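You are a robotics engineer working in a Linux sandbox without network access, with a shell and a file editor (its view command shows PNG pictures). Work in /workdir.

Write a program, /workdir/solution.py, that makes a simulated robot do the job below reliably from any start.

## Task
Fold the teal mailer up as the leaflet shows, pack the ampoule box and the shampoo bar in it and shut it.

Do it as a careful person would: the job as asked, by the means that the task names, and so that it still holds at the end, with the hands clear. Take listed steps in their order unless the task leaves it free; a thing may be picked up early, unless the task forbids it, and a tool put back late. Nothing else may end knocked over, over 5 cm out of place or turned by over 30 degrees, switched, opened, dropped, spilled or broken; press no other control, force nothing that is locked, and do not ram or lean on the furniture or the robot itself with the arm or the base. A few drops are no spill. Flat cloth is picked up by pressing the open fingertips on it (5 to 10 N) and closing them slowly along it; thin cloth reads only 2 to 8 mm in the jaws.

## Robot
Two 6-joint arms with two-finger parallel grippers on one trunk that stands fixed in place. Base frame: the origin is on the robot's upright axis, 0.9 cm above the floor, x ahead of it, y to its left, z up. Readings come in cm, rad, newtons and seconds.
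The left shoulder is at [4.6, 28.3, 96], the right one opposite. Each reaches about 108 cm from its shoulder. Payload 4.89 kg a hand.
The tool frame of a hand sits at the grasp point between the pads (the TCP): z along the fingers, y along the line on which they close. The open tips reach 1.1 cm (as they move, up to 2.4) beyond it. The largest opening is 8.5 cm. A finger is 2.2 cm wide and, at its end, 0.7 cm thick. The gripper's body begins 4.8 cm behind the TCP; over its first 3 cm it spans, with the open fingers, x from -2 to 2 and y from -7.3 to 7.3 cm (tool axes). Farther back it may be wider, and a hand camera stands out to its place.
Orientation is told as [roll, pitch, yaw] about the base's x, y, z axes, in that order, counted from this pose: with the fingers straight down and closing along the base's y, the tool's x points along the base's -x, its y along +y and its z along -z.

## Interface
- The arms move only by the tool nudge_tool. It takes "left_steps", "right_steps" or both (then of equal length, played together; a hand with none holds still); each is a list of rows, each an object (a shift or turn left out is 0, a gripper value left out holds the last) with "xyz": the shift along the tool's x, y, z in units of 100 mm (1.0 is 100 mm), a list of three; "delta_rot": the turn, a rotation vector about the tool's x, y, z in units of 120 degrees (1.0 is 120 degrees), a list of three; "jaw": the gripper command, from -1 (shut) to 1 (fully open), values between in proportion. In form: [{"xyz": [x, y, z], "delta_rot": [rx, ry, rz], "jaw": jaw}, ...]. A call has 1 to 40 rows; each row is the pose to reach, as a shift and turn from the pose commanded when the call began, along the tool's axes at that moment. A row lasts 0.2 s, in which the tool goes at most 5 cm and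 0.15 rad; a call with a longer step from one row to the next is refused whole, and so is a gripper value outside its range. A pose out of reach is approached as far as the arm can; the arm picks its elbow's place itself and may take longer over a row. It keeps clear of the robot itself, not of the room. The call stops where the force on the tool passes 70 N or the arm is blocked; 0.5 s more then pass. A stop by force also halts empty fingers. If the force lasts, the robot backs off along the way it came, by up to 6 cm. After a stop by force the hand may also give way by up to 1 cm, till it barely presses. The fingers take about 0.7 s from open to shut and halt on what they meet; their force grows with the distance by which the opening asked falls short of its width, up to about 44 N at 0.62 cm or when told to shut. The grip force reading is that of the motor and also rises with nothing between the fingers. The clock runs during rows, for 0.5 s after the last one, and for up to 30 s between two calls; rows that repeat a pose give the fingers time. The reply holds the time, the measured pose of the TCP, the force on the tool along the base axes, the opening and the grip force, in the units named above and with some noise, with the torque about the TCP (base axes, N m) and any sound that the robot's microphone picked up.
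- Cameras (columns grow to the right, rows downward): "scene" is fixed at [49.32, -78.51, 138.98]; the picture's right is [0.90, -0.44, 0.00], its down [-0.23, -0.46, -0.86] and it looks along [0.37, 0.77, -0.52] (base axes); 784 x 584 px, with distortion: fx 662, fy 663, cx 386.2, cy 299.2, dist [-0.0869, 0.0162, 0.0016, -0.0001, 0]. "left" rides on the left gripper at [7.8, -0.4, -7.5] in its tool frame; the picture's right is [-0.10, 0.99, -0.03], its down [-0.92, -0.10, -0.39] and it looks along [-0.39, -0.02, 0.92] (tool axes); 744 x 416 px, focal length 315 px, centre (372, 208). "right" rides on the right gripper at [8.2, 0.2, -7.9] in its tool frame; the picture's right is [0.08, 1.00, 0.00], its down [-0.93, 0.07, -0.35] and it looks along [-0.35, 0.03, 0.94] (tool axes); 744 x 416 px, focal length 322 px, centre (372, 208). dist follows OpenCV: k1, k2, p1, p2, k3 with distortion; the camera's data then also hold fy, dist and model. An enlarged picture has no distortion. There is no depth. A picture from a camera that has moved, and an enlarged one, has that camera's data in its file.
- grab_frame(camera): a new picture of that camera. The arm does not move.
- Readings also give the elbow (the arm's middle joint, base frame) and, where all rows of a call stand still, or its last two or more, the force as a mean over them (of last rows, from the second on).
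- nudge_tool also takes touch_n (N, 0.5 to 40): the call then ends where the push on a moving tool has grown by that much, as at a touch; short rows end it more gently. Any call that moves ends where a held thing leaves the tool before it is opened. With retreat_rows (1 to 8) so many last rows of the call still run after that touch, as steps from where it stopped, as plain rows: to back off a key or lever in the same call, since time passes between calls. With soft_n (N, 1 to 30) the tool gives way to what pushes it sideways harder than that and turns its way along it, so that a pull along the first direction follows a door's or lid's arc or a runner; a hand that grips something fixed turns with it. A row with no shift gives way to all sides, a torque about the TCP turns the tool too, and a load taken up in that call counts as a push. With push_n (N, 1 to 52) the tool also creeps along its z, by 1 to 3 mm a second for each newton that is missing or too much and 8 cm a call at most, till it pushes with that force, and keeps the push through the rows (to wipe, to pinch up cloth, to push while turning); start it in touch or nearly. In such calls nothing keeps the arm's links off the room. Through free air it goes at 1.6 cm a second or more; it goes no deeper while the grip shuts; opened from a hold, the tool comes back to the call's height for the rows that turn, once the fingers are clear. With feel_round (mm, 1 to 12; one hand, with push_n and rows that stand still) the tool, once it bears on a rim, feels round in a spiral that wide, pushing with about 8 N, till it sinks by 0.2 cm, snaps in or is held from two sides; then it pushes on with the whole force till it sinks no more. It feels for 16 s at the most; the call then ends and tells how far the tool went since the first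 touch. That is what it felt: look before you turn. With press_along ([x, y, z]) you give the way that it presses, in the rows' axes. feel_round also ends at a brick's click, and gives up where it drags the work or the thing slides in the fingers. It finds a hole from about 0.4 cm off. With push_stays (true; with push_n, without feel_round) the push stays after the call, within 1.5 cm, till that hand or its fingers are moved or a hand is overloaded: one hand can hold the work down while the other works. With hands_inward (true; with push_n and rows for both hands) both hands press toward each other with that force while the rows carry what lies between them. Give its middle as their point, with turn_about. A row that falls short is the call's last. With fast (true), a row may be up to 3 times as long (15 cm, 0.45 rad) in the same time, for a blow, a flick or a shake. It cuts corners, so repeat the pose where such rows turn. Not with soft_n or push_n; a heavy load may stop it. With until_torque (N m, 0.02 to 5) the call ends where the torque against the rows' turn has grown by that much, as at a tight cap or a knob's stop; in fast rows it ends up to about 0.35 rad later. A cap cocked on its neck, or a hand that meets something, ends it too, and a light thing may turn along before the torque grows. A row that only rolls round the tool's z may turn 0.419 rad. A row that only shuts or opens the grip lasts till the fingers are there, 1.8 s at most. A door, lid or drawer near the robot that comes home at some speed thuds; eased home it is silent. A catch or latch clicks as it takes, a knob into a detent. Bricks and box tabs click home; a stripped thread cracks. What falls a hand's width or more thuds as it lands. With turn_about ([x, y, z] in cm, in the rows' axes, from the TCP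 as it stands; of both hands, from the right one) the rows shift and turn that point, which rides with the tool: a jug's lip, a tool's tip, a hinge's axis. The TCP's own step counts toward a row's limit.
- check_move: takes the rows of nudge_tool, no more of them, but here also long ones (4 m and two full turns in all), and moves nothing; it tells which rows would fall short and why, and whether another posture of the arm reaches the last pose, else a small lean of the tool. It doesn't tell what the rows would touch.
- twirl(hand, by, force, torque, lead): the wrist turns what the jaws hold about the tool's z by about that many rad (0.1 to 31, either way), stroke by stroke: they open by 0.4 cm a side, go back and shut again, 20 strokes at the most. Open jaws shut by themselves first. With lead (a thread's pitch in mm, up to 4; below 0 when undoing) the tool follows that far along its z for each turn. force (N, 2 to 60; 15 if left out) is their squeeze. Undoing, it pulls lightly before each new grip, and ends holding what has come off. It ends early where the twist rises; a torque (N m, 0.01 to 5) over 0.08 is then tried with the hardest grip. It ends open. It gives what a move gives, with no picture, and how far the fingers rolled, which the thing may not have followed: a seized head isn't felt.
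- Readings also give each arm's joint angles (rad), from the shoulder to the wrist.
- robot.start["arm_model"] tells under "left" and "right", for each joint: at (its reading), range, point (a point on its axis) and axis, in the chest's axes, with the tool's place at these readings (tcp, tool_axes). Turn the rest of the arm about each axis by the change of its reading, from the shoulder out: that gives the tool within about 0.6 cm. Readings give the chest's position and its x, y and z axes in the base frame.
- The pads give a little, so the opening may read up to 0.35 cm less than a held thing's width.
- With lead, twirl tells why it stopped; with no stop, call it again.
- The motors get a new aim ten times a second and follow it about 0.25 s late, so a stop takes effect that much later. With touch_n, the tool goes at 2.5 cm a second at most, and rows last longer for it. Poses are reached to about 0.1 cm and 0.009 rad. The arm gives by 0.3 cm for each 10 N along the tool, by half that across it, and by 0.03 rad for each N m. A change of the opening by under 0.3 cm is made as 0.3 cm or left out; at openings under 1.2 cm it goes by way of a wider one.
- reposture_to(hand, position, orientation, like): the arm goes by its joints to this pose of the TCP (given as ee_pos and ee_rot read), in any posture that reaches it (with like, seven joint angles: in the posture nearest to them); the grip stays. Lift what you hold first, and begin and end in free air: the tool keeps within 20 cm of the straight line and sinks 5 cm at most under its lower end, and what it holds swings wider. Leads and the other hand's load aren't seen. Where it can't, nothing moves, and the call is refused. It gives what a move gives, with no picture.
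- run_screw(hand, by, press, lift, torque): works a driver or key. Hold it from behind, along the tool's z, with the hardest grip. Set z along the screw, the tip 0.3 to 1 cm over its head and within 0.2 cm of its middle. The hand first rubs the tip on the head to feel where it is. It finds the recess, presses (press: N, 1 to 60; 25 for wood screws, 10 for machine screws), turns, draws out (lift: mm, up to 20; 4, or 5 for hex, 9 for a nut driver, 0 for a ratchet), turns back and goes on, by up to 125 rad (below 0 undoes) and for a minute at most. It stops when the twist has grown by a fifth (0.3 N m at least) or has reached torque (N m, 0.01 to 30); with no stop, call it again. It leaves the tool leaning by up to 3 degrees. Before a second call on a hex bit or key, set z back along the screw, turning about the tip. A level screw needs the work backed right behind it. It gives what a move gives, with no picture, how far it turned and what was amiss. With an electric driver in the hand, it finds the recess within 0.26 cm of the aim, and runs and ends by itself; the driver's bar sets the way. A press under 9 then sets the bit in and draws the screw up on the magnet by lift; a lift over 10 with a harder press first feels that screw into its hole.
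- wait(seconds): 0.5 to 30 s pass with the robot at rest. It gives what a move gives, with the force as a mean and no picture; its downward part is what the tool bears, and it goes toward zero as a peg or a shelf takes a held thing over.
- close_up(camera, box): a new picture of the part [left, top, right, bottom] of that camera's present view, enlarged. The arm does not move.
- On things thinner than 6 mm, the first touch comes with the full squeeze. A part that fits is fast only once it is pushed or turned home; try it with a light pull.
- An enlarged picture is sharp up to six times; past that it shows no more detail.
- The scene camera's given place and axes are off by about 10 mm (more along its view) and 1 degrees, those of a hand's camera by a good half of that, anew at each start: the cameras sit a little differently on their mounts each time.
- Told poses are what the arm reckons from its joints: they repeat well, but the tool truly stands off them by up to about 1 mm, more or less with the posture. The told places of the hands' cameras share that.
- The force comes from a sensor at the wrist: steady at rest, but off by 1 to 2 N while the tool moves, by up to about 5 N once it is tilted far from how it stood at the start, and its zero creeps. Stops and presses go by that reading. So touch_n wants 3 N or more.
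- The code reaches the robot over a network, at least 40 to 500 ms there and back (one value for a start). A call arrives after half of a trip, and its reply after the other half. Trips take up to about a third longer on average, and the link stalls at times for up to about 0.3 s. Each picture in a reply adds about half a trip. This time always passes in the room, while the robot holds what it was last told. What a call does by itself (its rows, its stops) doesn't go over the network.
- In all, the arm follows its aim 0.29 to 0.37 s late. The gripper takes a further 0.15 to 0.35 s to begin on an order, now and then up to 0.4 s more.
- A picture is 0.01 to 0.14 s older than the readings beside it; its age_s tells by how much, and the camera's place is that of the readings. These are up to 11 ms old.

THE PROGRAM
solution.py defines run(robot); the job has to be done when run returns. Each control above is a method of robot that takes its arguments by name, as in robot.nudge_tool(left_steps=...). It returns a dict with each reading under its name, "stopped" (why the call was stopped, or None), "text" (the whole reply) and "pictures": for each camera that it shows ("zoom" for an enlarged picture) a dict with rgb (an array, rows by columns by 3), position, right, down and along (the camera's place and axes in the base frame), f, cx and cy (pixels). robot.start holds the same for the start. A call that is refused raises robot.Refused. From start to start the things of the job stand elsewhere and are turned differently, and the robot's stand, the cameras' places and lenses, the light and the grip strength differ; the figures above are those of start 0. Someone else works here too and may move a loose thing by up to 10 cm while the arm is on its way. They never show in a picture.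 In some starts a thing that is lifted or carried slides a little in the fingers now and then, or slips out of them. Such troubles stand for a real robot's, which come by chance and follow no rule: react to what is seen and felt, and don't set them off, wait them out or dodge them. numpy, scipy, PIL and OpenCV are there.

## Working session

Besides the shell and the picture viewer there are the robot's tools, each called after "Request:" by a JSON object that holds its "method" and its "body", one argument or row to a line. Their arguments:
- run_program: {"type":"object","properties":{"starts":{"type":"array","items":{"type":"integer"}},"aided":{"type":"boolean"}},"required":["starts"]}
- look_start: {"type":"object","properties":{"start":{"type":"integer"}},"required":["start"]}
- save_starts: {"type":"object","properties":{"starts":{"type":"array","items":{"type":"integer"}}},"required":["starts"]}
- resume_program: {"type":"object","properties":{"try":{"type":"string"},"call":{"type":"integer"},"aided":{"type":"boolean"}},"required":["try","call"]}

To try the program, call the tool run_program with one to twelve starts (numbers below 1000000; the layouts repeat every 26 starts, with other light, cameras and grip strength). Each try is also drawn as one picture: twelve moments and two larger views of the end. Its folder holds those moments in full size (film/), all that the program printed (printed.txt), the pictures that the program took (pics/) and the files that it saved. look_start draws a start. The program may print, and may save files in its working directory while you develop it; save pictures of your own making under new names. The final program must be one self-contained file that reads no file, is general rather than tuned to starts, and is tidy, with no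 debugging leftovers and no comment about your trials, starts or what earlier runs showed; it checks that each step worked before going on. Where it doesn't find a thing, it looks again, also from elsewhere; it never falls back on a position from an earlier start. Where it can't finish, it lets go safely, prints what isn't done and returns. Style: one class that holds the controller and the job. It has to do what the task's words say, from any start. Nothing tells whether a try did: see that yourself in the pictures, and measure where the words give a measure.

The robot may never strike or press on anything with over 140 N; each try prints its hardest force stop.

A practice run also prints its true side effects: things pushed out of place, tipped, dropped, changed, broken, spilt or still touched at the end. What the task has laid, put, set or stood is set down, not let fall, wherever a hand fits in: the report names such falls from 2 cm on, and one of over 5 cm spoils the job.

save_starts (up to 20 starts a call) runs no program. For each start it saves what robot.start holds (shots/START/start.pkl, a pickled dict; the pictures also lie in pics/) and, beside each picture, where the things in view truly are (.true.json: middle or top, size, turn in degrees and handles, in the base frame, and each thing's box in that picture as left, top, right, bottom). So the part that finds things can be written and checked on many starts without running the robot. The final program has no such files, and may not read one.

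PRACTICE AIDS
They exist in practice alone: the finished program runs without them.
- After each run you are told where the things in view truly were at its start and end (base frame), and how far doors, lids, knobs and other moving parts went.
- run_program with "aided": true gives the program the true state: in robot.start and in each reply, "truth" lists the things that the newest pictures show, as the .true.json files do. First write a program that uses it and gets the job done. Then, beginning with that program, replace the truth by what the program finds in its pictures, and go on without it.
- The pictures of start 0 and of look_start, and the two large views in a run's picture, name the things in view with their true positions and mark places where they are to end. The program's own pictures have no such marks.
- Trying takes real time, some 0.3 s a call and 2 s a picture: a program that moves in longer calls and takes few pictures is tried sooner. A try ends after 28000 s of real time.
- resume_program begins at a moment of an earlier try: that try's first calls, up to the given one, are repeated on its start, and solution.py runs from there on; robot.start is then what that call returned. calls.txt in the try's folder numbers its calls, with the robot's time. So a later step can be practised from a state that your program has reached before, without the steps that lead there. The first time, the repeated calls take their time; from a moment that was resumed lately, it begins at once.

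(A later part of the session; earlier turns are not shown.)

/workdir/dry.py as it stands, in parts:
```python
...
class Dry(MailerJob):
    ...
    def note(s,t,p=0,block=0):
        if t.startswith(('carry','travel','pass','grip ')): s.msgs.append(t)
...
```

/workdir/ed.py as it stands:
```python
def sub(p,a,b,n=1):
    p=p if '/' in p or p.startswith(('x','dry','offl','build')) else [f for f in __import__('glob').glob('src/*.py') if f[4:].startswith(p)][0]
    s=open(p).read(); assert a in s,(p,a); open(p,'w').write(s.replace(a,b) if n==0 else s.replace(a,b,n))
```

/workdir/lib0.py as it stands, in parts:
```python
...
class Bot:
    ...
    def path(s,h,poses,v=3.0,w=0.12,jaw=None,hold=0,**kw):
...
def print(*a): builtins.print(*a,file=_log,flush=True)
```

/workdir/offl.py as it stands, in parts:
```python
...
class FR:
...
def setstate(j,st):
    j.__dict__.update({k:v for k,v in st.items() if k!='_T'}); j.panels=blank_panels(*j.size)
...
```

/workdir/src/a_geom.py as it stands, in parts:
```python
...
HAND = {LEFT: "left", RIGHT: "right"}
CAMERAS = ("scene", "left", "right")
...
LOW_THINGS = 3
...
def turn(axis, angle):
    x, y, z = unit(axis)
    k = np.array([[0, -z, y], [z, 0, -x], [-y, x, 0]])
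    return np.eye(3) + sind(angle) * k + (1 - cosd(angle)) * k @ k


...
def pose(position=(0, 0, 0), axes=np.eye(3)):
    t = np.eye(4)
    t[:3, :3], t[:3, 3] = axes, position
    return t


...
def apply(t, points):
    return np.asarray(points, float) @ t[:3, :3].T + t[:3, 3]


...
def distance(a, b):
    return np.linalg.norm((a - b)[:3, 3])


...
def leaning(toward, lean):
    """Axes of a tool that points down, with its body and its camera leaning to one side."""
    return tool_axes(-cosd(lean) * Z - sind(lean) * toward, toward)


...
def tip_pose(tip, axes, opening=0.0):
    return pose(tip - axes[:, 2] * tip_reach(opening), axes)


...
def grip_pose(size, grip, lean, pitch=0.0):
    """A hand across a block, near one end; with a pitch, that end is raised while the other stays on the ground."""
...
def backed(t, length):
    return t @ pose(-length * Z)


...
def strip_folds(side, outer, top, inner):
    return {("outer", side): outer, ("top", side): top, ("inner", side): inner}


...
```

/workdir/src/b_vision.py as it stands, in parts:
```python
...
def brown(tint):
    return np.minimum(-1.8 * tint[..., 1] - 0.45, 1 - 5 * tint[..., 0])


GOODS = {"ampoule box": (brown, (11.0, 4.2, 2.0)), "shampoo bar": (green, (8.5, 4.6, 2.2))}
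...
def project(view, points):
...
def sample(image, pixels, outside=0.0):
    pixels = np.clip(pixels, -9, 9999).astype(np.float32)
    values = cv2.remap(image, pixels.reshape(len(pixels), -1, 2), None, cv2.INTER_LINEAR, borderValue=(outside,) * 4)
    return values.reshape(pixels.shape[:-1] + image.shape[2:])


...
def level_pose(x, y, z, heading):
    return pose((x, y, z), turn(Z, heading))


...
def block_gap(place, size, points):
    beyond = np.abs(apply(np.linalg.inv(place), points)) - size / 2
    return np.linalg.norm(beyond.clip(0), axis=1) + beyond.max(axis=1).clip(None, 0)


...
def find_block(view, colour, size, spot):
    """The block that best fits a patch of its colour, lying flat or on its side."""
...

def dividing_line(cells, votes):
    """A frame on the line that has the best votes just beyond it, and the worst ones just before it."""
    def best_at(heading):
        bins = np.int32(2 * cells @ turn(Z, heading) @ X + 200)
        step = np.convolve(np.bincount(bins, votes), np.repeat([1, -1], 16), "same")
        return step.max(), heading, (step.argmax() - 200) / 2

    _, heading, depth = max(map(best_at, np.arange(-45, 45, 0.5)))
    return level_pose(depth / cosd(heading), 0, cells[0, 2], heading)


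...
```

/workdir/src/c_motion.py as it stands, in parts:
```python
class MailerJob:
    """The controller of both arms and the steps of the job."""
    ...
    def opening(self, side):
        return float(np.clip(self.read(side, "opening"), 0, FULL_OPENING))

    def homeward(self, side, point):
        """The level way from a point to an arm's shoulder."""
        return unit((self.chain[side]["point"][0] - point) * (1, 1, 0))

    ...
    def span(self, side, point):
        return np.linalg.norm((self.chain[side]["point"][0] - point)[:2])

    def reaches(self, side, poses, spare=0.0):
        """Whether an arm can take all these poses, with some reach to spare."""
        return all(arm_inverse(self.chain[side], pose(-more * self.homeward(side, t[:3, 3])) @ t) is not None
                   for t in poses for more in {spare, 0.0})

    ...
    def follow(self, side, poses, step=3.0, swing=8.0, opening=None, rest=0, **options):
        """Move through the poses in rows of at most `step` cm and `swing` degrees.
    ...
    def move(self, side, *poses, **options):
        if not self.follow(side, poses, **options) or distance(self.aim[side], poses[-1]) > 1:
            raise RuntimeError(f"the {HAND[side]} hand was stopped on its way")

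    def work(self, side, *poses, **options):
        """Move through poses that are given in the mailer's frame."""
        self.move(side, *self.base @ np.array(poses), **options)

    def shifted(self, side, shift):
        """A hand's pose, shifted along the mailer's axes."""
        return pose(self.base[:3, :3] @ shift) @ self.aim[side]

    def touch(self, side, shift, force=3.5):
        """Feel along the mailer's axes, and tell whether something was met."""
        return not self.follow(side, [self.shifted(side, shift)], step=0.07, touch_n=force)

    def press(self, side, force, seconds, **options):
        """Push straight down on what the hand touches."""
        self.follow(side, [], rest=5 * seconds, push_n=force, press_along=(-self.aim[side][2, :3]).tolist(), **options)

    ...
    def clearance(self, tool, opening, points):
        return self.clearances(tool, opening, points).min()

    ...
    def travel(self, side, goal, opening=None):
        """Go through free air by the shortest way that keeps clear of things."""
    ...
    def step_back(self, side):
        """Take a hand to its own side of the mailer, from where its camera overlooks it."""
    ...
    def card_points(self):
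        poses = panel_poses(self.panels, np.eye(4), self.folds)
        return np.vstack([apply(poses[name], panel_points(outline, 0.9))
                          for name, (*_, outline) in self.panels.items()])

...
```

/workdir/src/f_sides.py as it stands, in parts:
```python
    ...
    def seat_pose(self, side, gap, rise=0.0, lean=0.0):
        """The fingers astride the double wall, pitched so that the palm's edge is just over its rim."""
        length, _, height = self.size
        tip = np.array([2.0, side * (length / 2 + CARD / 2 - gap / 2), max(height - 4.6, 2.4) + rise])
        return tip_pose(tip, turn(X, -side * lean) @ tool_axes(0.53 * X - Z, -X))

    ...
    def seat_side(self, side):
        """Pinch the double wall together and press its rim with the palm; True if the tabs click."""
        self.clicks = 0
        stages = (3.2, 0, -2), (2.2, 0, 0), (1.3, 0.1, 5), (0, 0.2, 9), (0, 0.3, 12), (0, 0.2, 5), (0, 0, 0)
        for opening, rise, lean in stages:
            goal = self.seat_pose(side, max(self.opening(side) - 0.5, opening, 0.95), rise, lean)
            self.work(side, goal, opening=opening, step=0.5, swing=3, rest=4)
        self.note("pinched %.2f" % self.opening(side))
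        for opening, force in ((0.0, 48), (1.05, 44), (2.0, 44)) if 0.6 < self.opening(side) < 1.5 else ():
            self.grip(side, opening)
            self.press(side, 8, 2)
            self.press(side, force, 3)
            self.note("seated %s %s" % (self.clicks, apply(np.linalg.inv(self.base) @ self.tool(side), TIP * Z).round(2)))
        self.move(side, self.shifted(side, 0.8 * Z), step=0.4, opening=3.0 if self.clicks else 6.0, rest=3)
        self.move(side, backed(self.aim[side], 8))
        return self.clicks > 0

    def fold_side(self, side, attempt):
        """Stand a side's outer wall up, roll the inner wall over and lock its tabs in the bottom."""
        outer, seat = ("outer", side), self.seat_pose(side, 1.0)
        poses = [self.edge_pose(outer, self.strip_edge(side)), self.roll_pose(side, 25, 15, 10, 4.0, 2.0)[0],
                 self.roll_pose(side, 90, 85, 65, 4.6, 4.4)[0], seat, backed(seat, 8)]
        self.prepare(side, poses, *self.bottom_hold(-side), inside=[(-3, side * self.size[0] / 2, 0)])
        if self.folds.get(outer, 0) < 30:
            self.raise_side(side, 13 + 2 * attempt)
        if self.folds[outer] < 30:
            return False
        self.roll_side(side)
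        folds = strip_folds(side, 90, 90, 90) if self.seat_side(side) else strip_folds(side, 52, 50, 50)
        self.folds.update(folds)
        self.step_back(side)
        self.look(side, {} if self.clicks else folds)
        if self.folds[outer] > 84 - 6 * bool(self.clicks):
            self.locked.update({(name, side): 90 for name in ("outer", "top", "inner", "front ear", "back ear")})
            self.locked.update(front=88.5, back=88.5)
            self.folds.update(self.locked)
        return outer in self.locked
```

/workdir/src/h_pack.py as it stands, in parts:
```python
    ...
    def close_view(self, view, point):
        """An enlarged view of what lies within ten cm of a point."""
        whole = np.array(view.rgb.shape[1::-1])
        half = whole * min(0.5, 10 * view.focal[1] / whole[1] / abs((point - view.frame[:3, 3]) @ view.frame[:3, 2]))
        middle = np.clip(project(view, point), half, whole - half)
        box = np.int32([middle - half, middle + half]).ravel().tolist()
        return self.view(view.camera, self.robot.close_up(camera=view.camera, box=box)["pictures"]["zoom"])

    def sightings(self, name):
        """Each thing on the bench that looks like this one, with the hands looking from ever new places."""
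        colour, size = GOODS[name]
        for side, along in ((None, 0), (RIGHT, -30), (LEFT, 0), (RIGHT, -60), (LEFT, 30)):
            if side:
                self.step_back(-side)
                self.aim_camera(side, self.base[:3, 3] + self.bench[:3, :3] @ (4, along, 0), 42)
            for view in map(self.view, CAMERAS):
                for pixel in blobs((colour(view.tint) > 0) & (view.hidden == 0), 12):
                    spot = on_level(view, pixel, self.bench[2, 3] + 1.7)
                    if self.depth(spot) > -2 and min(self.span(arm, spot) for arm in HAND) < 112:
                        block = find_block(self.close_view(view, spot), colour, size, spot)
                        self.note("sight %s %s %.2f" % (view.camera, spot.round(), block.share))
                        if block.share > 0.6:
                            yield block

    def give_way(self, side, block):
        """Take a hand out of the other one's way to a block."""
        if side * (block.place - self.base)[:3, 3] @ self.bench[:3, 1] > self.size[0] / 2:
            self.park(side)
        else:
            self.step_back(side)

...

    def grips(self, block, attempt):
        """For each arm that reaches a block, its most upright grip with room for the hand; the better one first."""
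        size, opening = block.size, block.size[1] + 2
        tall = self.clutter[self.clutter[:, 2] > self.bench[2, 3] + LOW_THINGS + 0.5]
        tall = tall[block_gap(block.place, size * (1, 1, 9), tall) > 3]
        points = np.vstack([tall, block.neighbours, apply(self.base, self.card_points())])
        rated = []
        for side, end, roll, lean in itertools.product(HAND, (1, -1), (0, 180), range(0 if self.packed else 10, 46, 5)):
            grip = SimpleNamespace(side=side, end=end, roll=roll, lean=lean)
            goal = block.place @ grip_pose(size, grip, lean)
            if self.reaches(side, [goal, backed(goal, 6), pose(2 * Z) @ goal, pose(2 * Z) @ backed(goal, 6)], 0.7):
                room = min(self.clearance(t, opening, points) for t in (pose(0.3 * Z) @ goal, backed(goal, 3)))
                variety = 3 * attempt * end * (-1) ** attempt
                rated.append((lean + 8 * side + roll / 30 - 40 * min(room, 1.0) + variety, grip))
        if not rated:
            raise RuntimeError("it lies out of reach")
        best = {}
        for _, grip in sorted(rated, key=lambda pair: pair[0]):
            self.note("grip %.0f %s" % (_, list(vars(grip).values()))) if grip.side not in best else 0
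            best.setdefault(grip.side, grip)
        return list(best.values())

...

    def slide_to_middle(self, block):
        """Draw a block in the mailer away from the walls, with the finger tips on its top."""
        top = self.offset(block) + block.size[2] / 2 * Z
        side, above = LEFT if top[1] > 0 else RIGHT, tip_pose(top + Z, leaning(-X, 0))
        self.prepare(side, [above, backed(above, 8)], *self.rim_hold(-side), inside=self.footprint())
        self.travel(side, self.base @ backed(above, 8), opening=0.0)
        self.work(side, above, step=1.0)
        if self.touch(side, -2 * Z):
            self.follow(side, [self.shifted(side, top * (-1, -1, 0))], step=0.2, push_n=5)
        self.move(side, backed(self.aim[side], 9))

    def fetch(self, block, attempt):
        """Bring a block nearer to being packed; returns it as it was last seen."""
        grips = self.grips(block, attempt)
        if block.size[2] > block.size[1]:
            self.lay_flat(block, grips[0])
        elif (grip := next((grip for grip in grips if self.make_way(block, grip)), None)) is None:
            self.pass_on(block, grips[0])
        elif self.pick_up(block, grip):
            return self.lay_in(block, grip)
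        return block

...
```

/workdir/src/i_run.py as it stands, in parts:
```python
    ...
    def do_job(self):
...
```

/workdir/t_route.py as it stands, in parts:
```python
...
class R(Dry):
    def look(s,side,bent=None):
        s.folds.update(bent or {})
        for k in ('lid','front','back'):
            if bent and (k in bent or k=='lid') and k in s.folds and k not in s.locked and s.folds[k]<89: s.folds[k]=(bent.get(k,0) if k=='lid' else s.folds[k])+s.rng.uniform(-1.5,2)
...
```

```bash
cd /workdir
python3 - <<'E'
from ed import sub
sub('b_','''    return np.minimum(-1.8 * tint[..., 1] - 0.45, 1 - 5 * tint[..., 0])
''','''    return np.minimum(-1.8 * tint[..., 1] - 0.45, 1.6 - 5 * np.abs(tint[..., 0] + 0.12))
''')
sub('b_','''def dividing_line(cells''','''def shows_label(view, block):
    """Whether the middle of a block's top differs from its rim in colour."""
    middle = apply(block.place, np.mgrid[-3:4, -2:3, 5:6].reshape(3, -1).T * block.size / 10)
    return (block.colour(sample(view.tint, project(view, middle))) < 0).mean() > 0.8


def dividing_line(cells''')
sub('h_','''        """Each thing on the bench that looks like this one, with the hands looking from ever new places."""
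''','''        """Each thing on the bench that looks like this one, with the hands looking from ever new places.

        One that shows no label comes after the others, and counts only if it lies near the mailer.
        """
''')
sub('h_','''            for view in map(self.view, CAMERAS):
''','''            plain = []
            for view in map(self.view, CAMERAS):
''')
sub('h_','''                        block = find_block(self.close_view(view, spot), colour, size, spot)
                        self.note("sight %s %s %.2f" % (view.camera, spot.round(), block.share))
                        if block.share > 0.6:
                            yield block
''','''                        close = self.close_view(view, spot)
                        block = find_block(close, colour, size, spot)
                        self.note("sight %s %s %.2f %d" % (view.camera, spot.round(), block.share, shows_label(close, block)))
                        if block.share > 0.6 and shows_label(close, block):
                            yield block
                        elif block.share > 0.6 and distance(block.place, self.base) < 65:
                            plain.append(block)
            yield from plain
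''')
E
cat > t_far.py <<'E'
from offl import *
import sys,os
MailerJob.note=lambda *a,**k:0
rng=np.random.default_rng(0)
for d in sys.argv[1:]:
    if not os.path.exists(d+'/mark_flap.pkl'): continue
    j=MailerJob(FR(4)); st=pickle.load(open(d+'/mark_flap.pkl','rb')); setstate(j,st); T=st['_T']; o=[]
    for name in GOODS:
        t=T[name]; bad=n=0; j.packed={} if name[0]=='a' else {'a':2}
        tall=j.clutter[j.clutter[:,2]>j.bench[2,3]+5]
        for k in range(40):
            a=rng.uniform(0,6.3); r=rng.uniform(4,10)*(k>0)
            place=level_pose(t['centre'][0]+r*np.cos(a),t['centre'][1]+r*np.sin(a),t['centre'][2],t['yaw']+rng.uniform(-20,20)*(k>0))
            size=np.array(t['size'])
            if k and block_gap(place,size*(1,1,9),tall).min()<.5: continue
            n+=1
            ok=any(j.reaches(side,[g,backed(g,6),pose(2*Z)@g,pose(2*Z)@backed(g,6)],.7) for side in HAND for end in(1,-1) for roll in (0,180) for lean in range(0 if j.packed else 10,46,5) for g in [place@grip_pose(size,SimpleNamespace(end=end,roll=roll,lean=lean),lean)])
            bad+=not ok
            if not k and not ok: o.append('!!')
        o.append(f"{name[0]} {np.round(t['centre'][:2])} {bad}/{n}")
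    print(d[5:],int(d.split('start')[1])%26,*o)
E
python3 t_far.py runs/051_* runs/063_* runs/064_*
```

```text
051_start35 9 a [ 88. -25.] 1/40 s [ 81. -14.] 0/40
051_start37 11 a [ 88. -35.] 0/32 s [ 78. -38.] 0/40
051_start38 12 a [90. -1.] 0/35 s [76.  1.] 0/40
051_start42 16 a [ 83. -45.] 0/35 s [ 70. -34.] 0/40
051_start46 20 a [90. -3.] 3/39 s [74. -9.] 0/40
051_start47 21 a [ 86. -22.] 0/38 s [ 76. -16.] 0/40
051_start48 22 a [90.  3.] 0/36 s [73.  7.] 0/40
051_start49 23 a [86.  5.] 0/36 s [74. -8.] 0/40
051_start50 24 a [ 85. -17.] 0/40 s [69. -8.] 0/40
063_start58 6 a [ 86. -23.] 0/28 s [ 72. -24.] 0/40
063_start59 7 a [97.  6.] 11/32 s [85.  2.] 0/40
063_start60 8 a [ 84. -22.] 0/38 s [ 66. -22.] 0/40
063_start61 9 a [ 88. -25.] 0/40 s [ 81. -14.] 0/40
063_start62 10 a [96. 12.] 0/24 s [86.  0.] 0/40
063_start63 11 a [ 88. -35.] 0/32 s [ 78. -38.] 0/40
063_start64 12 a [90. -1.] 0/36 s [76.  1.] 0/40
063_start65 13 a [ 90. -18.] 0/17 s [ 73. -10.] 0/40
063_start66 14 a [ 85. -14.] 0/30 s [ 66. -17.] 0/40
063_start67 15 a [ 88. -22.] 0/34 s [ 74. -12.] 0/40
064_start68 16 a [ 83. -45.] 0/34 s [ 70. -34.] 0/40
064_start69 17 a [ 93. -13.] 0/35 s [ 78. -16.] 0/40
064_start71 19 a [ 85. -26.] 0/22 s [ 66. -34.] 0/40
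064_start72 20 a [90. -3.] 4/40 s [74. -8.] 0/40
064_start73 21 a [ 86. -22.] 0/37 s [ 76. -16.] 0/40
064_start74 22 a [90.  4.] 0/35 s [72.  7.] 0/40
064_start75 23 a [86.  5.] 0/32 s [74. -8.] 0/40
064_start76 24 a [ 85. -17.] 0/38 s [69. -7.] 0/40
064_start77 25 a [94. 13.] 5/39 s [82.  4.] 0/40
```

```bash
cd /workdir && python3 - <<'E'
from ed import sub
sub('h_','''        size, opening = block.size, block.size[1] + 2
        tall = self.clutter[self.clutter[:, 2] > self.bench[2, 3] + LOW_THINGS + 0.5]
        tall = tall[block_gap(block.place, size * (1, 1, 9), tall) > 3]
        points = np.vstack([tall, block.neighbours, apply(self.base, self.card_points())])
        rated = []
''','''        size, opening, points = block.size, block.size[1] + 2, self.surroundings(block)
        rated = []
''')
sub('h_','''    def grips(self, block, attempt):
''','''    def surroundings(self, block):
        """Points on all that a hand at a block has to keep clear of."""
        tall = self.clutter[self.clutter[:, 2] > self.bench[2, 3] + LOW_THINGS + 0.5]
        tall = tall[block_gap(block.place, block.size * (1, 1, 9), tall) > 3]
        return np.vstack([tall, block.neighbours, apply(self.base, self.card_points())])

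    def grips(self, block, attempt):
''')
sub('h_','''        if not rated:
            raise RuntimeError("it lies out of reach")
''','')
sub('h_','''    def slide_to_middle(self, block):
        """Draw a block in the mailer away from the walls, with the finger tips on its top."""
''','''    def slide(self, side, shift):
        """Set the finger tips on what lies just under them, and draw it along."""
        if self.touch(side, -2 * Z):
            self.follow(side, [pose(shift) @ self.aim[side]], step=0.2, push_n=5, press_along=self.downward(side))
        self.move(side, backed(self.aim[side], 9))

    def slide_nearer(self, block):
        """Draw a block that lies too far off for a grip toward the nearer arm."""
        top, points = apply(block.place, block.size[2] / 2 * Z), self.surroundings(block)
        side = min(HAND, key=lambda arm: self.span(arm, top))
        homeward = self.homeward(side, top)
        for lean, roll in itertools.product(range(0, 50, 5), (0, 90, -90)):
            above = tip_pose(top + 1.5 * Z, leaning(homeward, lean) @ turn(Z, roll))
            poses = [above, pose(4 * homeward - 1.5 * Z) @ above]
            if self.reaches(side, poses, 1.5) and min(self.clearance(t, 0.0, points) for t in poses) > 1:
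                self.give_way(-side, block)
                self.travel(side, above, opening=0.0)
                return self.slide(side, 4 * homeward)
        raise RuntimeError("it lies out of reach")

    def slide_to_middle(self, block):
        """Draw a block in the mailer away from the walls."""
''')
sub('h_','''        if self.touch(side, -2 * Z):
            self.follow(side, [self.shifted(side, top * (-1, -1, 0))], step=0.2, push_n=5)
        self.move(side, backed(self.aim[side], 9))

    def fetch''','''        self.slide(side, (self.base - block.place)[:3, 3] * (1, 1, 0))

    def fetch''')
sub('h_','''        if block.size[2] > block.size[1]:
            self.lay_flat''','''        if not grips:
            self.slide_nearer(block)
        elif block.size[2] > block.size[1]:
            self.lay_flat''')
sub('c_','''push_n=force, press_along=(-self.aim[side][2, :3]).tolist(), **options)''','''push_n=force, press_along=self.downward(side), **options)''')
sub('c_','''    def homeward(self, side, point):''','''    def downward(self, side):
        """The way down in a tool's axes."""
        return (-self.aim[side][2, :3]).tolist()

    def homeward(self, side, point):''')
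sub('f_','''if 0.6 < self.opening(side) < 1.5 else''','''if 0.6 < self.opening(side) < 1.9 else''')
sub('f_','''        folds = strip_folds(side, 90, 90, 90) if self.seat_side(side) else strip_folds(side, 52, 50, 50)
        self.folds.update(folds)
        self.step_back(side)
        self.look(side, {} if self.clicks else folds)
        if self.folds[outer] > 84 - 6 * bool(self.clicks):
''','''        if self.lock_side(side):
''')
sub('f_','''    def fold_side(self, side, attempt):''','''    def lock_side(self, side):
        """Seat the rolled wall and see that it stays up; if it does so without a click, seat it again."""
        upright, sprung = strip_folds(side, 90, 90, 90), strip_folds(side, 52, 50, 50)
        for again in range(3):
            if again:
                self.folds.update(upright)
                self.travel(side, self.base @ self.seat_pose(side, 1.0, 7), opening=3.7)
                self.work(side, self.seat_pose(side, 1.0), step=1.0)
            clicked = self.seat_side(side)
            self.folds.update(upright if clicked else sprung)
            self.step_back(side)
            self.look(side, {} if clicked else sprung)
            stands = self.folds["outer", side] > 78
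            if clicked or not stands:
                break
        return stands

    def fold_side(self, side, attempt):''')
E
cat x1.py x2.py build.py | cut -c1-200
```

```text
def main(j): j.do_job()
def stage1(j,attempt):
    b=j.find_goods('ampoule box'); g=j.grips(b,0)[0]; j.make_way(b,g)
    if not j.pick_up(b,g): return False
    lp=MailerJob.laying_path.__get__(j); dx=j.size[1]/2-b.size[1]/2-1.75
    j.laying_path=lambda *a:[t if i<2 else pose(-dx*X)@t for i,t in enumerate(lp(*a))]
    try: j.lay_in(b,g)
    finally: del j.laying_path
    return True
def stage2(j,attempt):
    b=j.find_goods('shampoo bar'); g=j.grips(b,0)[0]
    if not j.pick_up(b,g): return False
    place=j.bench@level_pose(2.6,-42,b.size[2]/2,260 if g.end==1 else 280); way=-1
    opts=[place@turn_about(np.array([0,way*b.size[1]/2,-b.size[2]/2]),X,-86*way)@grip_pose(b.size,g,g.lean)]
    j.travel(g.side,pose(7*Z)@opts[0]); j.follow(-1,[pose(-.5*Z)@opts[0]],step=.2,touch_n=4); j.note('touch',1); j.load=None
    j.move(-1,pose(.3*Z)@j.aim[-1],opening=5.0,rest=5); j.follow(-1,[backed(j.aim[-1],4)],step=.3); j.note('stood',1); j.follow(-1,[pose(10*Z)@j.aim[-1]],step=1)
    return True
def retry(j,f):
    for a in range(4):
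        try:
            if f(j,a): return
        except RuntimeError as e: j.note('staging '+str(e)); j.let_go()
def main(j):
    retry(j,stage2); j.mark('drop2')
    j.do_job()
import sys,glob,base64,re,os
parts=sorted(glob.glob('src/?_*.py'))
src=''.join(open(p).read() for p in parts)
a=sys.argv[1:]
if a and a[0]=='final':
    src=re.sub(r'\n *self\.(note|mark|shot)\(.*','',src)
else:
    state=None
    if len(a)>1:
        d=glob.glob(f'runs/{int(a[1]):03d}_*')[0] if a[1].isdigit() else 'runs/'+a[1]
        state=base64.b64encode(open(f'{d}/mark_{a[2]}.pkl','rb').read()).decode()
        t=[l.split()[2] for l in open(d+'/log.txt') if l.startswith('MARK '+a[2]+' ')][-1]
        print(d,[l.strip() for l in open(d+'/calls.txt') if l.split()[1]==t and 'wait' in l])
    src+=open('src/dev.py').read()+f'\nSTATE={state!r}\n'+open(a[0]).read()
compile(src,'s','exec'); open('solution.py','w').write(src)
```

```bash
cd /workdir && python3 - <<'E'
from ed import sub
sub('h_','self.slide(side, (self.base - block.place)[:3, 3] * (1, 1, 0))','self.slide(side, self.base[:3, :3] @ (top * (-1, -1, 0)))')
E
cat > x3.py <<'E'
def main(j):
    seat=MailerJob.seat_side.__get__(j); press=MailerJob.press.__get__(j)
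    def once(side):
        del j.seat_side
        j.press=lambda *a,**k:0; j.grip=lambda *a:0
        try: return seat(side)
        finally: del j.press, j.grip
    j.seat_side=once
    j.do_job()
E
python3 build.py x3.py 064_start70 rside
```

```text
runs/064_start70 ['276 619.1 s wait']
```

Request:
{"method": "resume_program", "body": {
  "try": "064_start70",
  "call": 276,
  "aided": true
}}

```text
start 70: the program ran to its end; ended at 1022 s after 184 calls; force stops 0; side effects: none; picture: runs/065_start70/film.png
truly, at the start (base frame, cm): teal mailer middle [76.7, 28.2, 78.5], turned -84.0 degrees; ampoule box middle [97.7, -13.6, 79.8], turned -21.0 degrees; teal mailer inside top [77.1, 28.2, 78.6], turned -84.0 degrees; shampoo bar middle [86.4, 1.1, 80.1], turned 69.0 degrees; teal mailer left front ear middle [66.6, 39.0, 78.5], turned to -0.0 degrees (shut 90.0, open 0.0); teal mailer front wall middle [67.8, 27.2, 78.5], turned to 0.0 degrees (shut 90.0, open 0.0); teal mailer left outer wall middle [75.2, 41.1, 78.5], turned to -0.0 degrees (shut 90.0, open 0.0); teal mailer left wall top middle [74.8, 44.6, 78.5], turned to 0.0 degrees (shut 90.0, open 0.0); teal mailer left inner wall middle [74.4, 48.2, 78.5], turned to 0.0 degrees (shut 90.0, open 0.0); teal mailer left back ear middle [84.1, 40.9, 78.5], turned to 0.0 degrees (shut 90.0, open 0.0); teal mailer right front ear middle [69.2, 15.4, 78.5], turned to -0.0 degrees (shut 90.0, open 0.0); teal mailer back wall middle [85.6, 29.2, 78.5], turned to -0.0 degrees (shut 90.0, open 0.0); teal mailer right outer wall middle [78.1, 15.3, 78.5], turned to -0.0 degrees (shut 90.0, open 0.0); teal mailer right wall top middle [78.5, 11.7, 78.5], turned to 0.0 degrees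 (shut 90.0, open 0.0); teal mailer left lid wing middle [93.0, 41.0, 78.5], turned to 0.0 degrees (shut 90.0, open 0.0)
truly, at the end (base frame, cm): teal mailer middle [75.7, 26.2, 78.5], turned -103.0 degrees; ampoule box middle [97.7, -13.6, 79.8], turned -21.0 degrees; shampoo bar middle [86.4, 1.1, 80.1], turned 69.0 degrees; teal mailer right lid wing middle [77.2, 17.0, 90.6], turned to 88.3 degrees (shut 90.0, open 0.0); teal mailer left lid wing middle [81.1, 33.8, 90.6], turned to 89.0 degrees (shut 90.0, open 0.0); teal mailer right wall top middle [73.6, 17.1, 85.0], turned to 93.4 degrees (shut 90.0, open 0.0); teal mailer left wall top middle [77.9, 35.4, 85.0], turned to 93.7 degrees (shut 90.0, open 0.0); teal mailer right outer wall middle [73.5, 16.8, 81.8], turned to 89.6 degrees (shut 90.0, open 0.0); teal mailer right front ear middle [70.5, 17.8, 81.6], turned to 89.5 degrees (shut 90.0, open 0.0); teal mailer left outer wall middle [77.9, 35.7, 81.8], turned to 89.6 degrees (shut 90.0, open 0.0); teal mailer left front ear middle [74.7, 36.1, 81.6], turned to 89.5 degrees (shut 90.0, open 0.0); teal mailer right inner wall middle [73.7, 17.4, 81.8], turned to 86.0 degrees (shut 90.0, open 0.0); teal mailer left inner wall middle [77.8, 35.0, 81.8], turned to 85.6 degrees (shut 90.0, open 0.0); teal mailer right back ear middle [76.7, 16.4, 81.6], turned to 89.5 degrees (shut 90.0, open 0.0); teal mailer lid middle [81.5, 24.9, 90.5], turned to -1.2 degrees (shut 90.0, open 0.0); teal mailer tuck flap middle [81.8, 24.8, 98.9], turned to -0.0 degrees (shut 90.0, open 0.0)
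truly, parts that move: teal mailer left front ear turns from 90 (shut) to 0 (open) degrees: -0 at the start, -24.4 to 155.3 on the way, 89.5 at the end; teal mailer front wall turns from 90 (shut) to 0 (open) degrees: 0 at the start, 0 to 145.2 on the way, 89.5 at the end; teal mailer left outer wall turns from 90 (shut) to 0 (open) degrees: -0 at the start, -0.1 to 90.4 on the way, 89.6 at the end; teal mailer left wall top turns from 90 (shut) to 0 (open) degrees: 0 at the start, 0 to 98.7 on the way, 93.7 at the end; teal mailer left inner wall turns from 90 (shut) to 0 (open) degrees: 0 at the start, 0 to 108.7 on the way, 85.6 at the end; teal mailer left back ear turns from 90 (shut) to 0 (open) degrees: 0 at the start, -18.7 to 158 on the way, 89.5 at the end; teal mailer right front ear turns from 90 (shut) to 0 (open) degrees: -0 at the start, -24.4 to 156.3 on the way, 89.5 at the end; teal mailer back wall turns from 90 (shut) to 0 (open) degrees: -0 at the start, -0 to 145.1 on the way, 89.4 at the end
Trying to crease the tuck flap: there is no free place on the bench to work on the mailer
Trying to crease the tuck flap: there is no free place on the bench to work on the mailer
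Trying to crease the tuck flap: there is no free place on the bench to work on the mailer
Trying to crease the tuck flap: there is no free place on the bench to work on the mailer
Trying to crease the tuck flap: there is no free place on the bench to work on the mailer
Trying to crease the tuck flap: there is no free place on the bench to work on the mailer
Trying to crease the tuck flap: there is no free place on the bench to work on the mailer
Trying to crease the tuck flap: there is no free place on the bench to work on the mailer
Not done: crease the tuck flap; pack the ampoule box; pack the shampoo bar; shut the lid
```

```bash
cd /workdir && grep -v " look " runs/065_start70/log.txt | cut -c1-190 | head -24; cat src/g_lid.py; sed -n '1,/def raise_handle/p' src/e_walls.py | head -c 14000
```

```text
653 #6 edge [ 0.07  0.02 -0.02] R[-5,-6,36]o0.0 | e(0.01,-0.06,0.01,0.6)
661 #6 lifted R[-5,-6,36]o0.0 | e(0.01,-0.06,0.01,0.6) Lt=15 Li=45
670 #6 raised R[-5,-6,35]o0.0 | e(0.01,-0.06,0.01,0.6) Lo=90 Lt=11 Li=39
700 #9 rolled R[-4,-4,35]o0.0 | e(-0.04,-0.07,0.01,-0.1) Lo=90 Lt=94(8) Li=54(12)
718 #9 pinched 0.96 L[-5,0,6]o1.0 R[-2,-4,35]o0.0 | e(-0.14,-0.09,0.01,0.9) Lbe=90(96) Lt=71 Li=109
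718 #9 seated 0 [1.98 9.41 2.68] L[-5,0,6]o1.0 R[-2,-4,35]o0.0 | e(-0.14,-0.09,0.01,0.9)
718 #9 seated 0 [1.98 9.41 2.68] L[-5,0,6]o1.0 R[-2,-4,35]o0.0 | e(-0.14,-0.09,0.01,0.9)
718 #9 seated 0 [1.98 9.41 2.68] L[-5,0,6]o1.0 R[-2,-4,35]o0.0 | e(-0.14,-0.09,0.01,0.9)
  NOTE 748.7 ['heard: click, click']
756 #12 pinched 0.96 L[-5,0,2]o1.0 R[-2,-4,35]o0.0 | e(-0.06,-0.06,0.01,1.0) Lt=79(90) Li=101(90)
764 #12 seated 1 [2.21 9.41 0.86] L[-6,-2,47]o1.0 R[0,-2,33]o0.0 | e(-0.06,-0.06,0.01,1.0) Lt=90 Li=91
774 #12 seated 1 [2.04 9.42 0.62] L[-10,-2,44]o1.0 R[1,-2,34]o0.0 | e(-0.06,-0.06,0.01,1.0) front=89 Lt=95 Li=86
784 #12 seated 1 [2.01 9.41 0.6 ] L[-7,-2,43]o2.0 R[1,-2,34]o0.0 | e(-0.04,-0.15,0.01,1.0)
794 #15 == lside R[-1,-3,36]o0.0 | e(0.03,-0.07,0.01,0.4)
MARK lside 796.6
797 #15 carry 2 -6 15 R[-1,-3,36]o0.0 | e(0.03,-0.07,0.01,0.4)
856 #27 pushed L[-4,-1,0]o0.0 R[-2,-2,36]o4.2 | e(-0.12,-0.12,-0.19,0.6) tilt1 lid=-4(1) Lw=152 Rw=-2
868 #30 == lwing R[-2,-1,36]o4.2 | e(0.14,-0.04,0.01,0.1)
MARK lwing 871.5
872 #30 carry 3 0 -20 R[-2,-1,35]o4.2 | e(0.14,-0.04,0.01,0.1)
931 #42 pushed L[-1,2,34]o4.3 | e(-0.26,-0.14,-0.39,0.2) tilt3 lid=-4(1) Rw=151
943 #45 == wings L[0,-2,34]o4.3 | e(0.05,0.02,0.01,-1.0) flap=-0(-183)
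MARK wings 946.2
946 #46 == TROUBLE crease the tuck flap: there is no free place on the bench to work on the mailer prepare<crease_flap L[0,-2,35]o4.3 | e(0.05,0.02,0.01,-1.0)

    # ------------------------------------------------------------ the lid

    def footprint(self):
        length, width, _ = self.size
        return [(x * (width / 2 + 1.2), y * (length / 2 + 1.2), 0) for x in (-1, 1) for y in (-1, 1)]

    def wing_push_pose(self, side, fold, gap=0.0):
        length, width, height = self.size
        place = self.panel(("wing", side), {("wing", side): fold})
        point = apply(place, (1.07 * width + height, side * (length / 2 + height - 3.4), -CARD / 2 - gap))
        swing = turn(Z, side * np.interp(fold, (0, 60, 165), (-20, 10, 60)))
        return pushing_pose(point, -place[:3, 2], swing @ tool_axes(-Z - side * Y, -X))

    def fold_wing(self, side, attempt):
        """Push a wing almost flat on the lid, so that it springs back to a right angle."""
        wing = "wing", side
        start = self.folds.get(wing, 0)
        first = self.wing_push_pose(side, start, 1.5)
        path = [self.wing_push_pose(side, fold) for fold in sweep(start, 168 + 4 * attempt, 8)]
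        self.prepare(side, [backed(first, 8), first, *path[::-4]], *self.rim_hold(-side), inside=self.footprint())
        self.push_through(side, [backed(first, 4), first], path, 5, 13)
        self.move(side, backed(self.aim[side], 3))
        self.folds[wing] = 90
        self.overlook(side, -30 * side)
        self.look(side, {wing: 90, "lid": self.folds["lid"]})
        return self.folds[wing] > 83 - attempt and self.bears(-side)

    def crease_flap(self, side, attempt):
        """Take the flap from above and bend it forward while the lid leans back, out of the packing's way."""
        _, width, height = self.size
        hold = tip_pose(np.array([1.5 * width + 2 * height - 4.2, side * 1.5, 0]), tool_axes(-X, side * Y))
        stages = [(self.folds["lid"], self.folds["flap"]), (-30, 62), (-60 - 5 * attempt, 125), (-31, 72)]
        path = [self.panel("flap", {"lid": lid, "flap": flap}) @ hold for lid, flap in between(stages, 8)]
        before, release = backed(path[0], 6), backed(path[-1], 6)
        self.prepare(side, [before, *path[::4], release], *self.rim_hold(-side), inside=self.footprint())
        self.pinch(side, before, path[0], 4.0)
        self.work(side, *path[:17], step=1.5, swing=5)
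        self.wait(5)
        self.note("bent")
        self.work(side, *path[17:], step=1.5, swing=5)
        self.folds.update(lid=-31, flap=72)
        self.grip(side, 3.0)
        self.work(side, release)
        self.overlook(side, -60 * side)
        self.look(side, {"lid": -31, "flap": 72})
        return self.folds["flap"] > 55 and self.folds["lid"] < -22

    def flap_edge(self, folds=None):
        _, width, height = self.size
        return apply(self.panel("flap", folds), (1.5 * width + 2 * height - 1.03) * X)

    def open_lid(self, side):
        """Push a lid that hangs half shut back up, by the edge of its flap."""
        path = []
        for lid in sweep(self.folds["lid"] + 10, -60, 7):
            axes = leaning(-X, np.interp(lid, (-60, 40), (5, 55)))
            path.append(tip_pose(self.flap_edge({"lid": lid}) + 3 * side * Y + axes @ (PAD_HALF_WIDTH, 0, 1.6), axes))
        self.prepare(side, [backed(path[0], 5), *path[::3]], *self.rim_hold(-side, -0.1), inside=self.footprint())
        self.push_through(side, [backed(path[0], 5)], path, 4, 7)
        self.move(side, backed(self.aim[side], 6))
        self.folds["lid"] = 0
        self.overlook(side, -60 * side)
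        self.look(side, {"lid": 0, "flap": self.folds["flap"]})

    def wedge_pose(self, side, lid, flap, on_lid, tilt, opening=None):
        """The pose and opening that put one finger tip on the lid and, with no opening given, one on the flap."""
        _, width, height = self.size
        lid, flap = (self.panel(name, {"lid": lid, "flap": flap}) for name in ("lid", "flap"))
        crease = np.array([1.5 * width + height - 0.35, side * 2.5, -CARD / 2])
        back, across = apply(lid, crease - on_lid * X), turn(Y, -tilt) @ -X
        depth = (back - apply(flap, crease)) @ flap[:3, 2]
        opening = opening or depth / max(-across @ flap[:3, 2], depth / FULL_OPENING)
        return tip_pose(back + across * opening / 2, tool_axes(np.cross(across, Y), side * Y), opening), opening

    def closing_path(self, side):
        """Poses and openings that swing the lid down with one finger while the other steers the flap inside."""
        _, width, height = self.size
        start = min(self.folds["lid"], 25)
        tucked = np.degrees(np.arccos((height - 2.0) / (width - 0.35))) + 5
        swing = between([(start + 10, 56, 1.2, -8), (44, 45, 1.5, -12)], 3)
        tuck = between([(45, 52, 1.8, -12), (45, 80, 2.8, -5), (46, 105, 3.8, 2), (48, 120, 4.2, 8),
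                        (tucked - 7, 116, 4.2, 15), (tucked, 109, 4.2, 15), (tucked + 6, 103, 4.2, 10)], 2)
        press = [(lid, 90, 3.8, tilt, opening) for lid, tilt, opening in
                 ((tucked + 8, 6, 5.3), (tucked + 10, 3, 6.0), (tucked / 2 + 48, 0, 6.5), (87, 0, 6.5))]
        return [self.wedge_pose(side, *stage) for stage in [(start - 9, 60, 0.2, -3), *swing, *tuck, *press]]

    def shut_lid(self, side, attempt):
        """Close the lid with its wings and its flap inside, and press it home."""
        _, width, height = self.size
        if self.folds["lid"] > 15 and (self.flap_edge()[0] < -width / 2 - 0.5 or self.flap_edge()[2] > height):
            self.open_lid(side)
        for wing in HAND:
            splayed = self.folds["lid"] < 15 and self.folds["wing", wing] < 80 + 3 * attempt
            if splayed and not self.fold_wing(wing, attempt):
                return False
        stages = self.closing_path(side)
        before = backed(stages[0][0], 3)
        poses = [before, *(goal for goal, _ in stages[1::3])]
        self.prepare(side, poses, *self.rim_hold(-side, -0.1), inside=self.footprint())
        self.travel(side, self.base @ before, opening=stages[0][1])
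        for goal, opening in stages:
            self.work(side, goal, opening=opening, step=0.8, swing=4, rest=1)
            self.note("wedge")
            if np.linalg.norm(self.read(side, "force")) > 18:
                self.move(side, backed(self.aim[side], 8), step=0.8, opening=opening + 1)
                raise RuntimeError("the lid is caught on its way down")
        self.press(side, 14 + 3 * attempt, 5)
        self.note("pressed")
        self.move(side, backed(self.aim[side], 5), backed(self.aim[side], 14), step=0.5)
        self.folds.update(lid=90, flap=90)
        self.step_back(side)
        self.step_back(-side)
        self.wait(4)
        views = self.look(side, {"lid": 90})
        self.folds["lid"] = max(range(91, -40, -3),
                                key=lambda lid: self.cover(views, self.base, {"lid": lid}) + 0.3 * lid)
        return self.folds["lid"] > 86

    # ------------------------------------------------------------ holding and moving the mailer

    def bears(self, side):
        return self.pressing == side and self.read(side, "force")[2] > 15

    def bear_on(self, side, goal, opening):
        """Press a hand's finger tips down on the mailer and leave them there."""
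        if self.bears(side) and distance(self.tool(side), self.base @ goal) < 1.5:
            return
        self.step_back(-side)
        self.approach(side, pose(2 * Z) @ goal, opening)
        self.work(side, pose(0.3 * Z) @ goal, step=0.6)
        self.press(side, 35, 2, push_stays=True)
        self.pressing = side
        self.look(-side)
        if not self.bears(side) or distance(self.tool(side), self.base @ goal) > 1.5:
            raise RuntimeError(f"the {HAND[side]} hand doesn't hold the mailer down")

    def pinch(self, side, before, hold, opening):
        """Take a panel between the fingers."""
        self.approach(side, before, opening)
        self.work(side, before, hold, step=1.5)
        if not 0.1 < self.grip(side, 0.0) < 0.7:
            raise RuntimeError("the card isn't between the fingers")

    def lies_flat(self):
        return max(self.folds.get(HANDLE, 0), self.folds.get("front", 0)) < 40

    def handles(self):
        """The grips from above by which the mailer can be slid; a flat blank can only be pressed on."""
        length, width, height = self.size
        if self.lies_flat():
            return [(side, holding_pose(width / 2 - 2, 0, self.toward_arm(side), 20, 7.0)) for side in HAND]
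        if self.folds.get("front", 0) > 60:
            tip = (3.4 - width / 2 - height) * X
            return [(side, self.panel("front") @ tip_pose(tip + 3 * side * Y, tool_axes(X, side * Y))) for side in HAND]
        tip = np.array([width / 2 + 3.0, length / 2 + 1.6, 0])
        return [(LEFT, self.panel(HANDLE) @ tip_pose(tip, tool_axes(0.35 * X - Y, -X)))]

    def arrange(self, needs, inside=(), outside=(), margin=lambda card: np.inf):
        """Slide the mailer, if need be, to the nearest free place that suits the next step; False if there is none.

        There each hand reaches the poses that it `needs`; the points `inside` lie on the bench
        and those `outside` beyond its edge, and the card's points leave some `margin`.
        """
        card, clutter = self.card_points()[::2], cKDTree(self.clutter)
        inside, outside = np.vstack([(-4, 0, 0), (0, 5, 0), (0, -5, 0), *inside]), np.reshape(outside, (-1, 3))
        hands = np.vstack([hand_points(t, 4.0)[::5] for poses in needs.values() for t in poses])

        def free(base, points, room):
            return np.isinf(clutter.query(apply(base, points), distance_upper_bound=room)[0]).all()

        def suits(base, spare):
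            return ((self.depth(apply(base, inside)) > spare / 2).all()
                    and (self.depth(apply(base, outside)) < -spare / 2).all()
                    and all(self.reaches(side, base @ np.array(poses), 1 + spare) for side, poses in needs.items())
                    and free(base, card, 1 + spare) and free(base, hands, 1 + spare)
                    and margin(apply(base, card)) > spare)

        if suits(self.base, 0.0):
            return True
        room = min(1.5, clutter.query(apply(self.base, card))[0].min() - 0.3)
        shifts = np.mgrid[-22:16, -40:40:2, -70:71:5].reshape(3, -1).T
        shifts = shifts[shifts[:, 2] == 0] if self.lies_flat() else shifts
        effort = np.linalg.norm(shifts * (1, 1, 0.3), axis=1)
        for number in np.argsort(np.r_[effort, effort + 8]):
            (x, y, angle), spare = shifts[number % len(shifts)], 4.0 if number < len(shifts) else 1.5
            goal = pose(self.bench[:3, :3] @ (x, y, 0)) @ self.base @ level_pose(0, 0, 0, angle)
            if suits(goal, spare):
                way = np.array([blend(self.base, goal, share) for share in np.linspace(0, 1, 9)])
                for side, hold in self.handles():
                    if (self.reaches(side, [*way @ hold, *way @ backed(hold, 7)])
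                            and all(free(base, card, room) for base in way)):
                        self.note("carry %d %d %d" % (x, y, angle))
                        self.step_back(-side)
                        (self.drag if self.lies_flat() else self.carry)(side, hold, goal)
                        self.step_back(side)
                        self.look(side)
                        return True
        return False

    def drag(self, side, hold, goal):
        self.approach(side, pose(2 * Z) @ hold, 7.0)
        self.work(side, pose(0.1 * Z) @ hold, step=0.6)
        self.press(side, 6, 1)
        self.follow(side, [pose((goal - self.base)[:3, 3]) @ self.aim[side]], step=0.8,
                    push_n=6, press_along=(-hold[2, :3]).tolist())
        self.base = goal
        self.work(side, pose(7 * Z) @ hold)

    def carry(self, side, hold, goal):
        self.pinch(side, backed(hold, 7), hold, 3.0)
        start, self.base = self.base, goal
        if side * (goal - start)[1, 3] < 0:
            self.step_back(-side)
        way = [pose(0.1 * Z) @ blend(start, goal, share) @ hold for share in np.linspace(0, 1, 9)]
        self.move(side, *way, goal @ hold, step=1.5, swing=5)
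        self.grip(side, 3.0)
        self.work(side, backed(hold, 7))

    def prepare(self, side, poses, hold, opening, inside=(), outside=()):
        """Put the mailer where this hand can take the poses, and hold it down with the other one."""
        tips = [apply(hold, (0, way * (opening / 2 + 1), TIP)) - 1.5 * side * Y for way in (-1, 1)]
        if not self.arrange({side: poses, -side: [hold, pose(6 * Z) @ hold]}, [*tips, *inside], outside):
            raise RuntimeError(NO_PLACE)
        self.bear_on(-side, hold, opening)

    def strip_hold(self, side):
        """The pose and the opening for holding the mailer by a flat side strip."""
        length, _, height = self.size
        return holding_pose(0, side * (length / 2 + height - 1.2), side * Y, 35, 6.5), 6.5

    def bottom_hold(self, side):
        return holding_pose(-0.4, side * (self.size[0] / 2 - 3.9), side * Y, 8, 0.0), 0.0

    def rim_hold(self, side, overhang=0.3):
        """The pose and the opening for holding the mailer by a side wall's rim, with the tips so far inside it."""
        length, _, height = self.size
        axes = leaning(side * Y, 22)
        return tip_pose((-1.7, side * (length / 2 + 0.1), height + 0.1) + (0.1 - overhang) * axes[:, 0], axes, 4.0), 4.0

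    # ------------------------------------------------------------ lifting flat panels

    def edge_pose(self, name, edge):
        """The shut finger tips on the bench, a little outside an edge of the flat card."""
        outward = self.panels[name][2]
        return tip_pose(edge + outward * (PAD_HALF_WIDTH + 0.8) - CARD / 2 * Z, leaning(outward, 0))

    def lift_edge(self, side, name, edge, radius, force, angle):
        """Press the fingers' flank against a flat panel's edge and lift it by friction."""
        outward, beside = self.panels[name][2], self.edge_pose(name, edge)
        self.travel(side, self.base @ pose(2 * Z) @ beside, opening=0.0)
        self.work(side, pose(0.4 * Z) @ beside, step=0.8)
        self.touch(side, -0.7 * Z)
        self.move(side, self.shifted(side, 0.06 * Z))
        if not self.touch(side, -1.8 * outward):
            raise RuntimeError("the card's edge wasn't felt")
        self.note("edge %s" % ((np.linalg.inv(self.base) @ self.aim[side] - beside)[:3, 3] + 0.8 * outward).round(2))
        self.move(side, self.shifted(side, -outward * force / 40), step=0.3)
        self.follow(side, [], rest=4, push_n=force, press_along=[-1, 0, 0])
        arc = [self.shifted(side, radius * (sind(a) * Z + (cosd(a) - 1) * outward)) for a in sweep(0, angle, 3)]
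        self.follow(side, arc, push_n=force, press_along=[-1, 0, 0])
        self.note("lifted")

    def flank_pose(self, name, edge, folds, overlap, lean, floor=0.05):
        """The shut fingers' flank under the edge of a panel that stands at these folds."""
        way, place = self.panels[name][2], self.panel(name, folds)
        rim, normal = apply(place, edge - CARD / 2 * Z), place[:3, 2]
        for lean in sweep(lean, 0, 2):
            axes = leaning(way, lean)
            corner = rim + overlap * (axes[:, 2] if axes[:, 2] @ normal < 0 else -place[:3, :3] @ way)
            if corner[2] - 2 * PAD_HALF_WIDTH * sind(lean) > floor:
                break
        return tip_pose(corner + axes[:, 0] * PAD_HALF_WIDTH, axes)

    def push_through(self, side, entry, path, seconds, back):
        """Push along a path, stay at its end while the crease gives, and return over the last `back` poses."""
        self.travel(side, self.base @ entry[0], opening=0.0)
        self.work(side, *entry, *path, step=1.5)
        self.wait(seconds)
        self.note("pushed")
        self.work(side, *path[:-back - 1:-1], step=2.5)

    # ------------------------------------------------------------ the front and back walls

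    def raise_handle(self, attempt):
```

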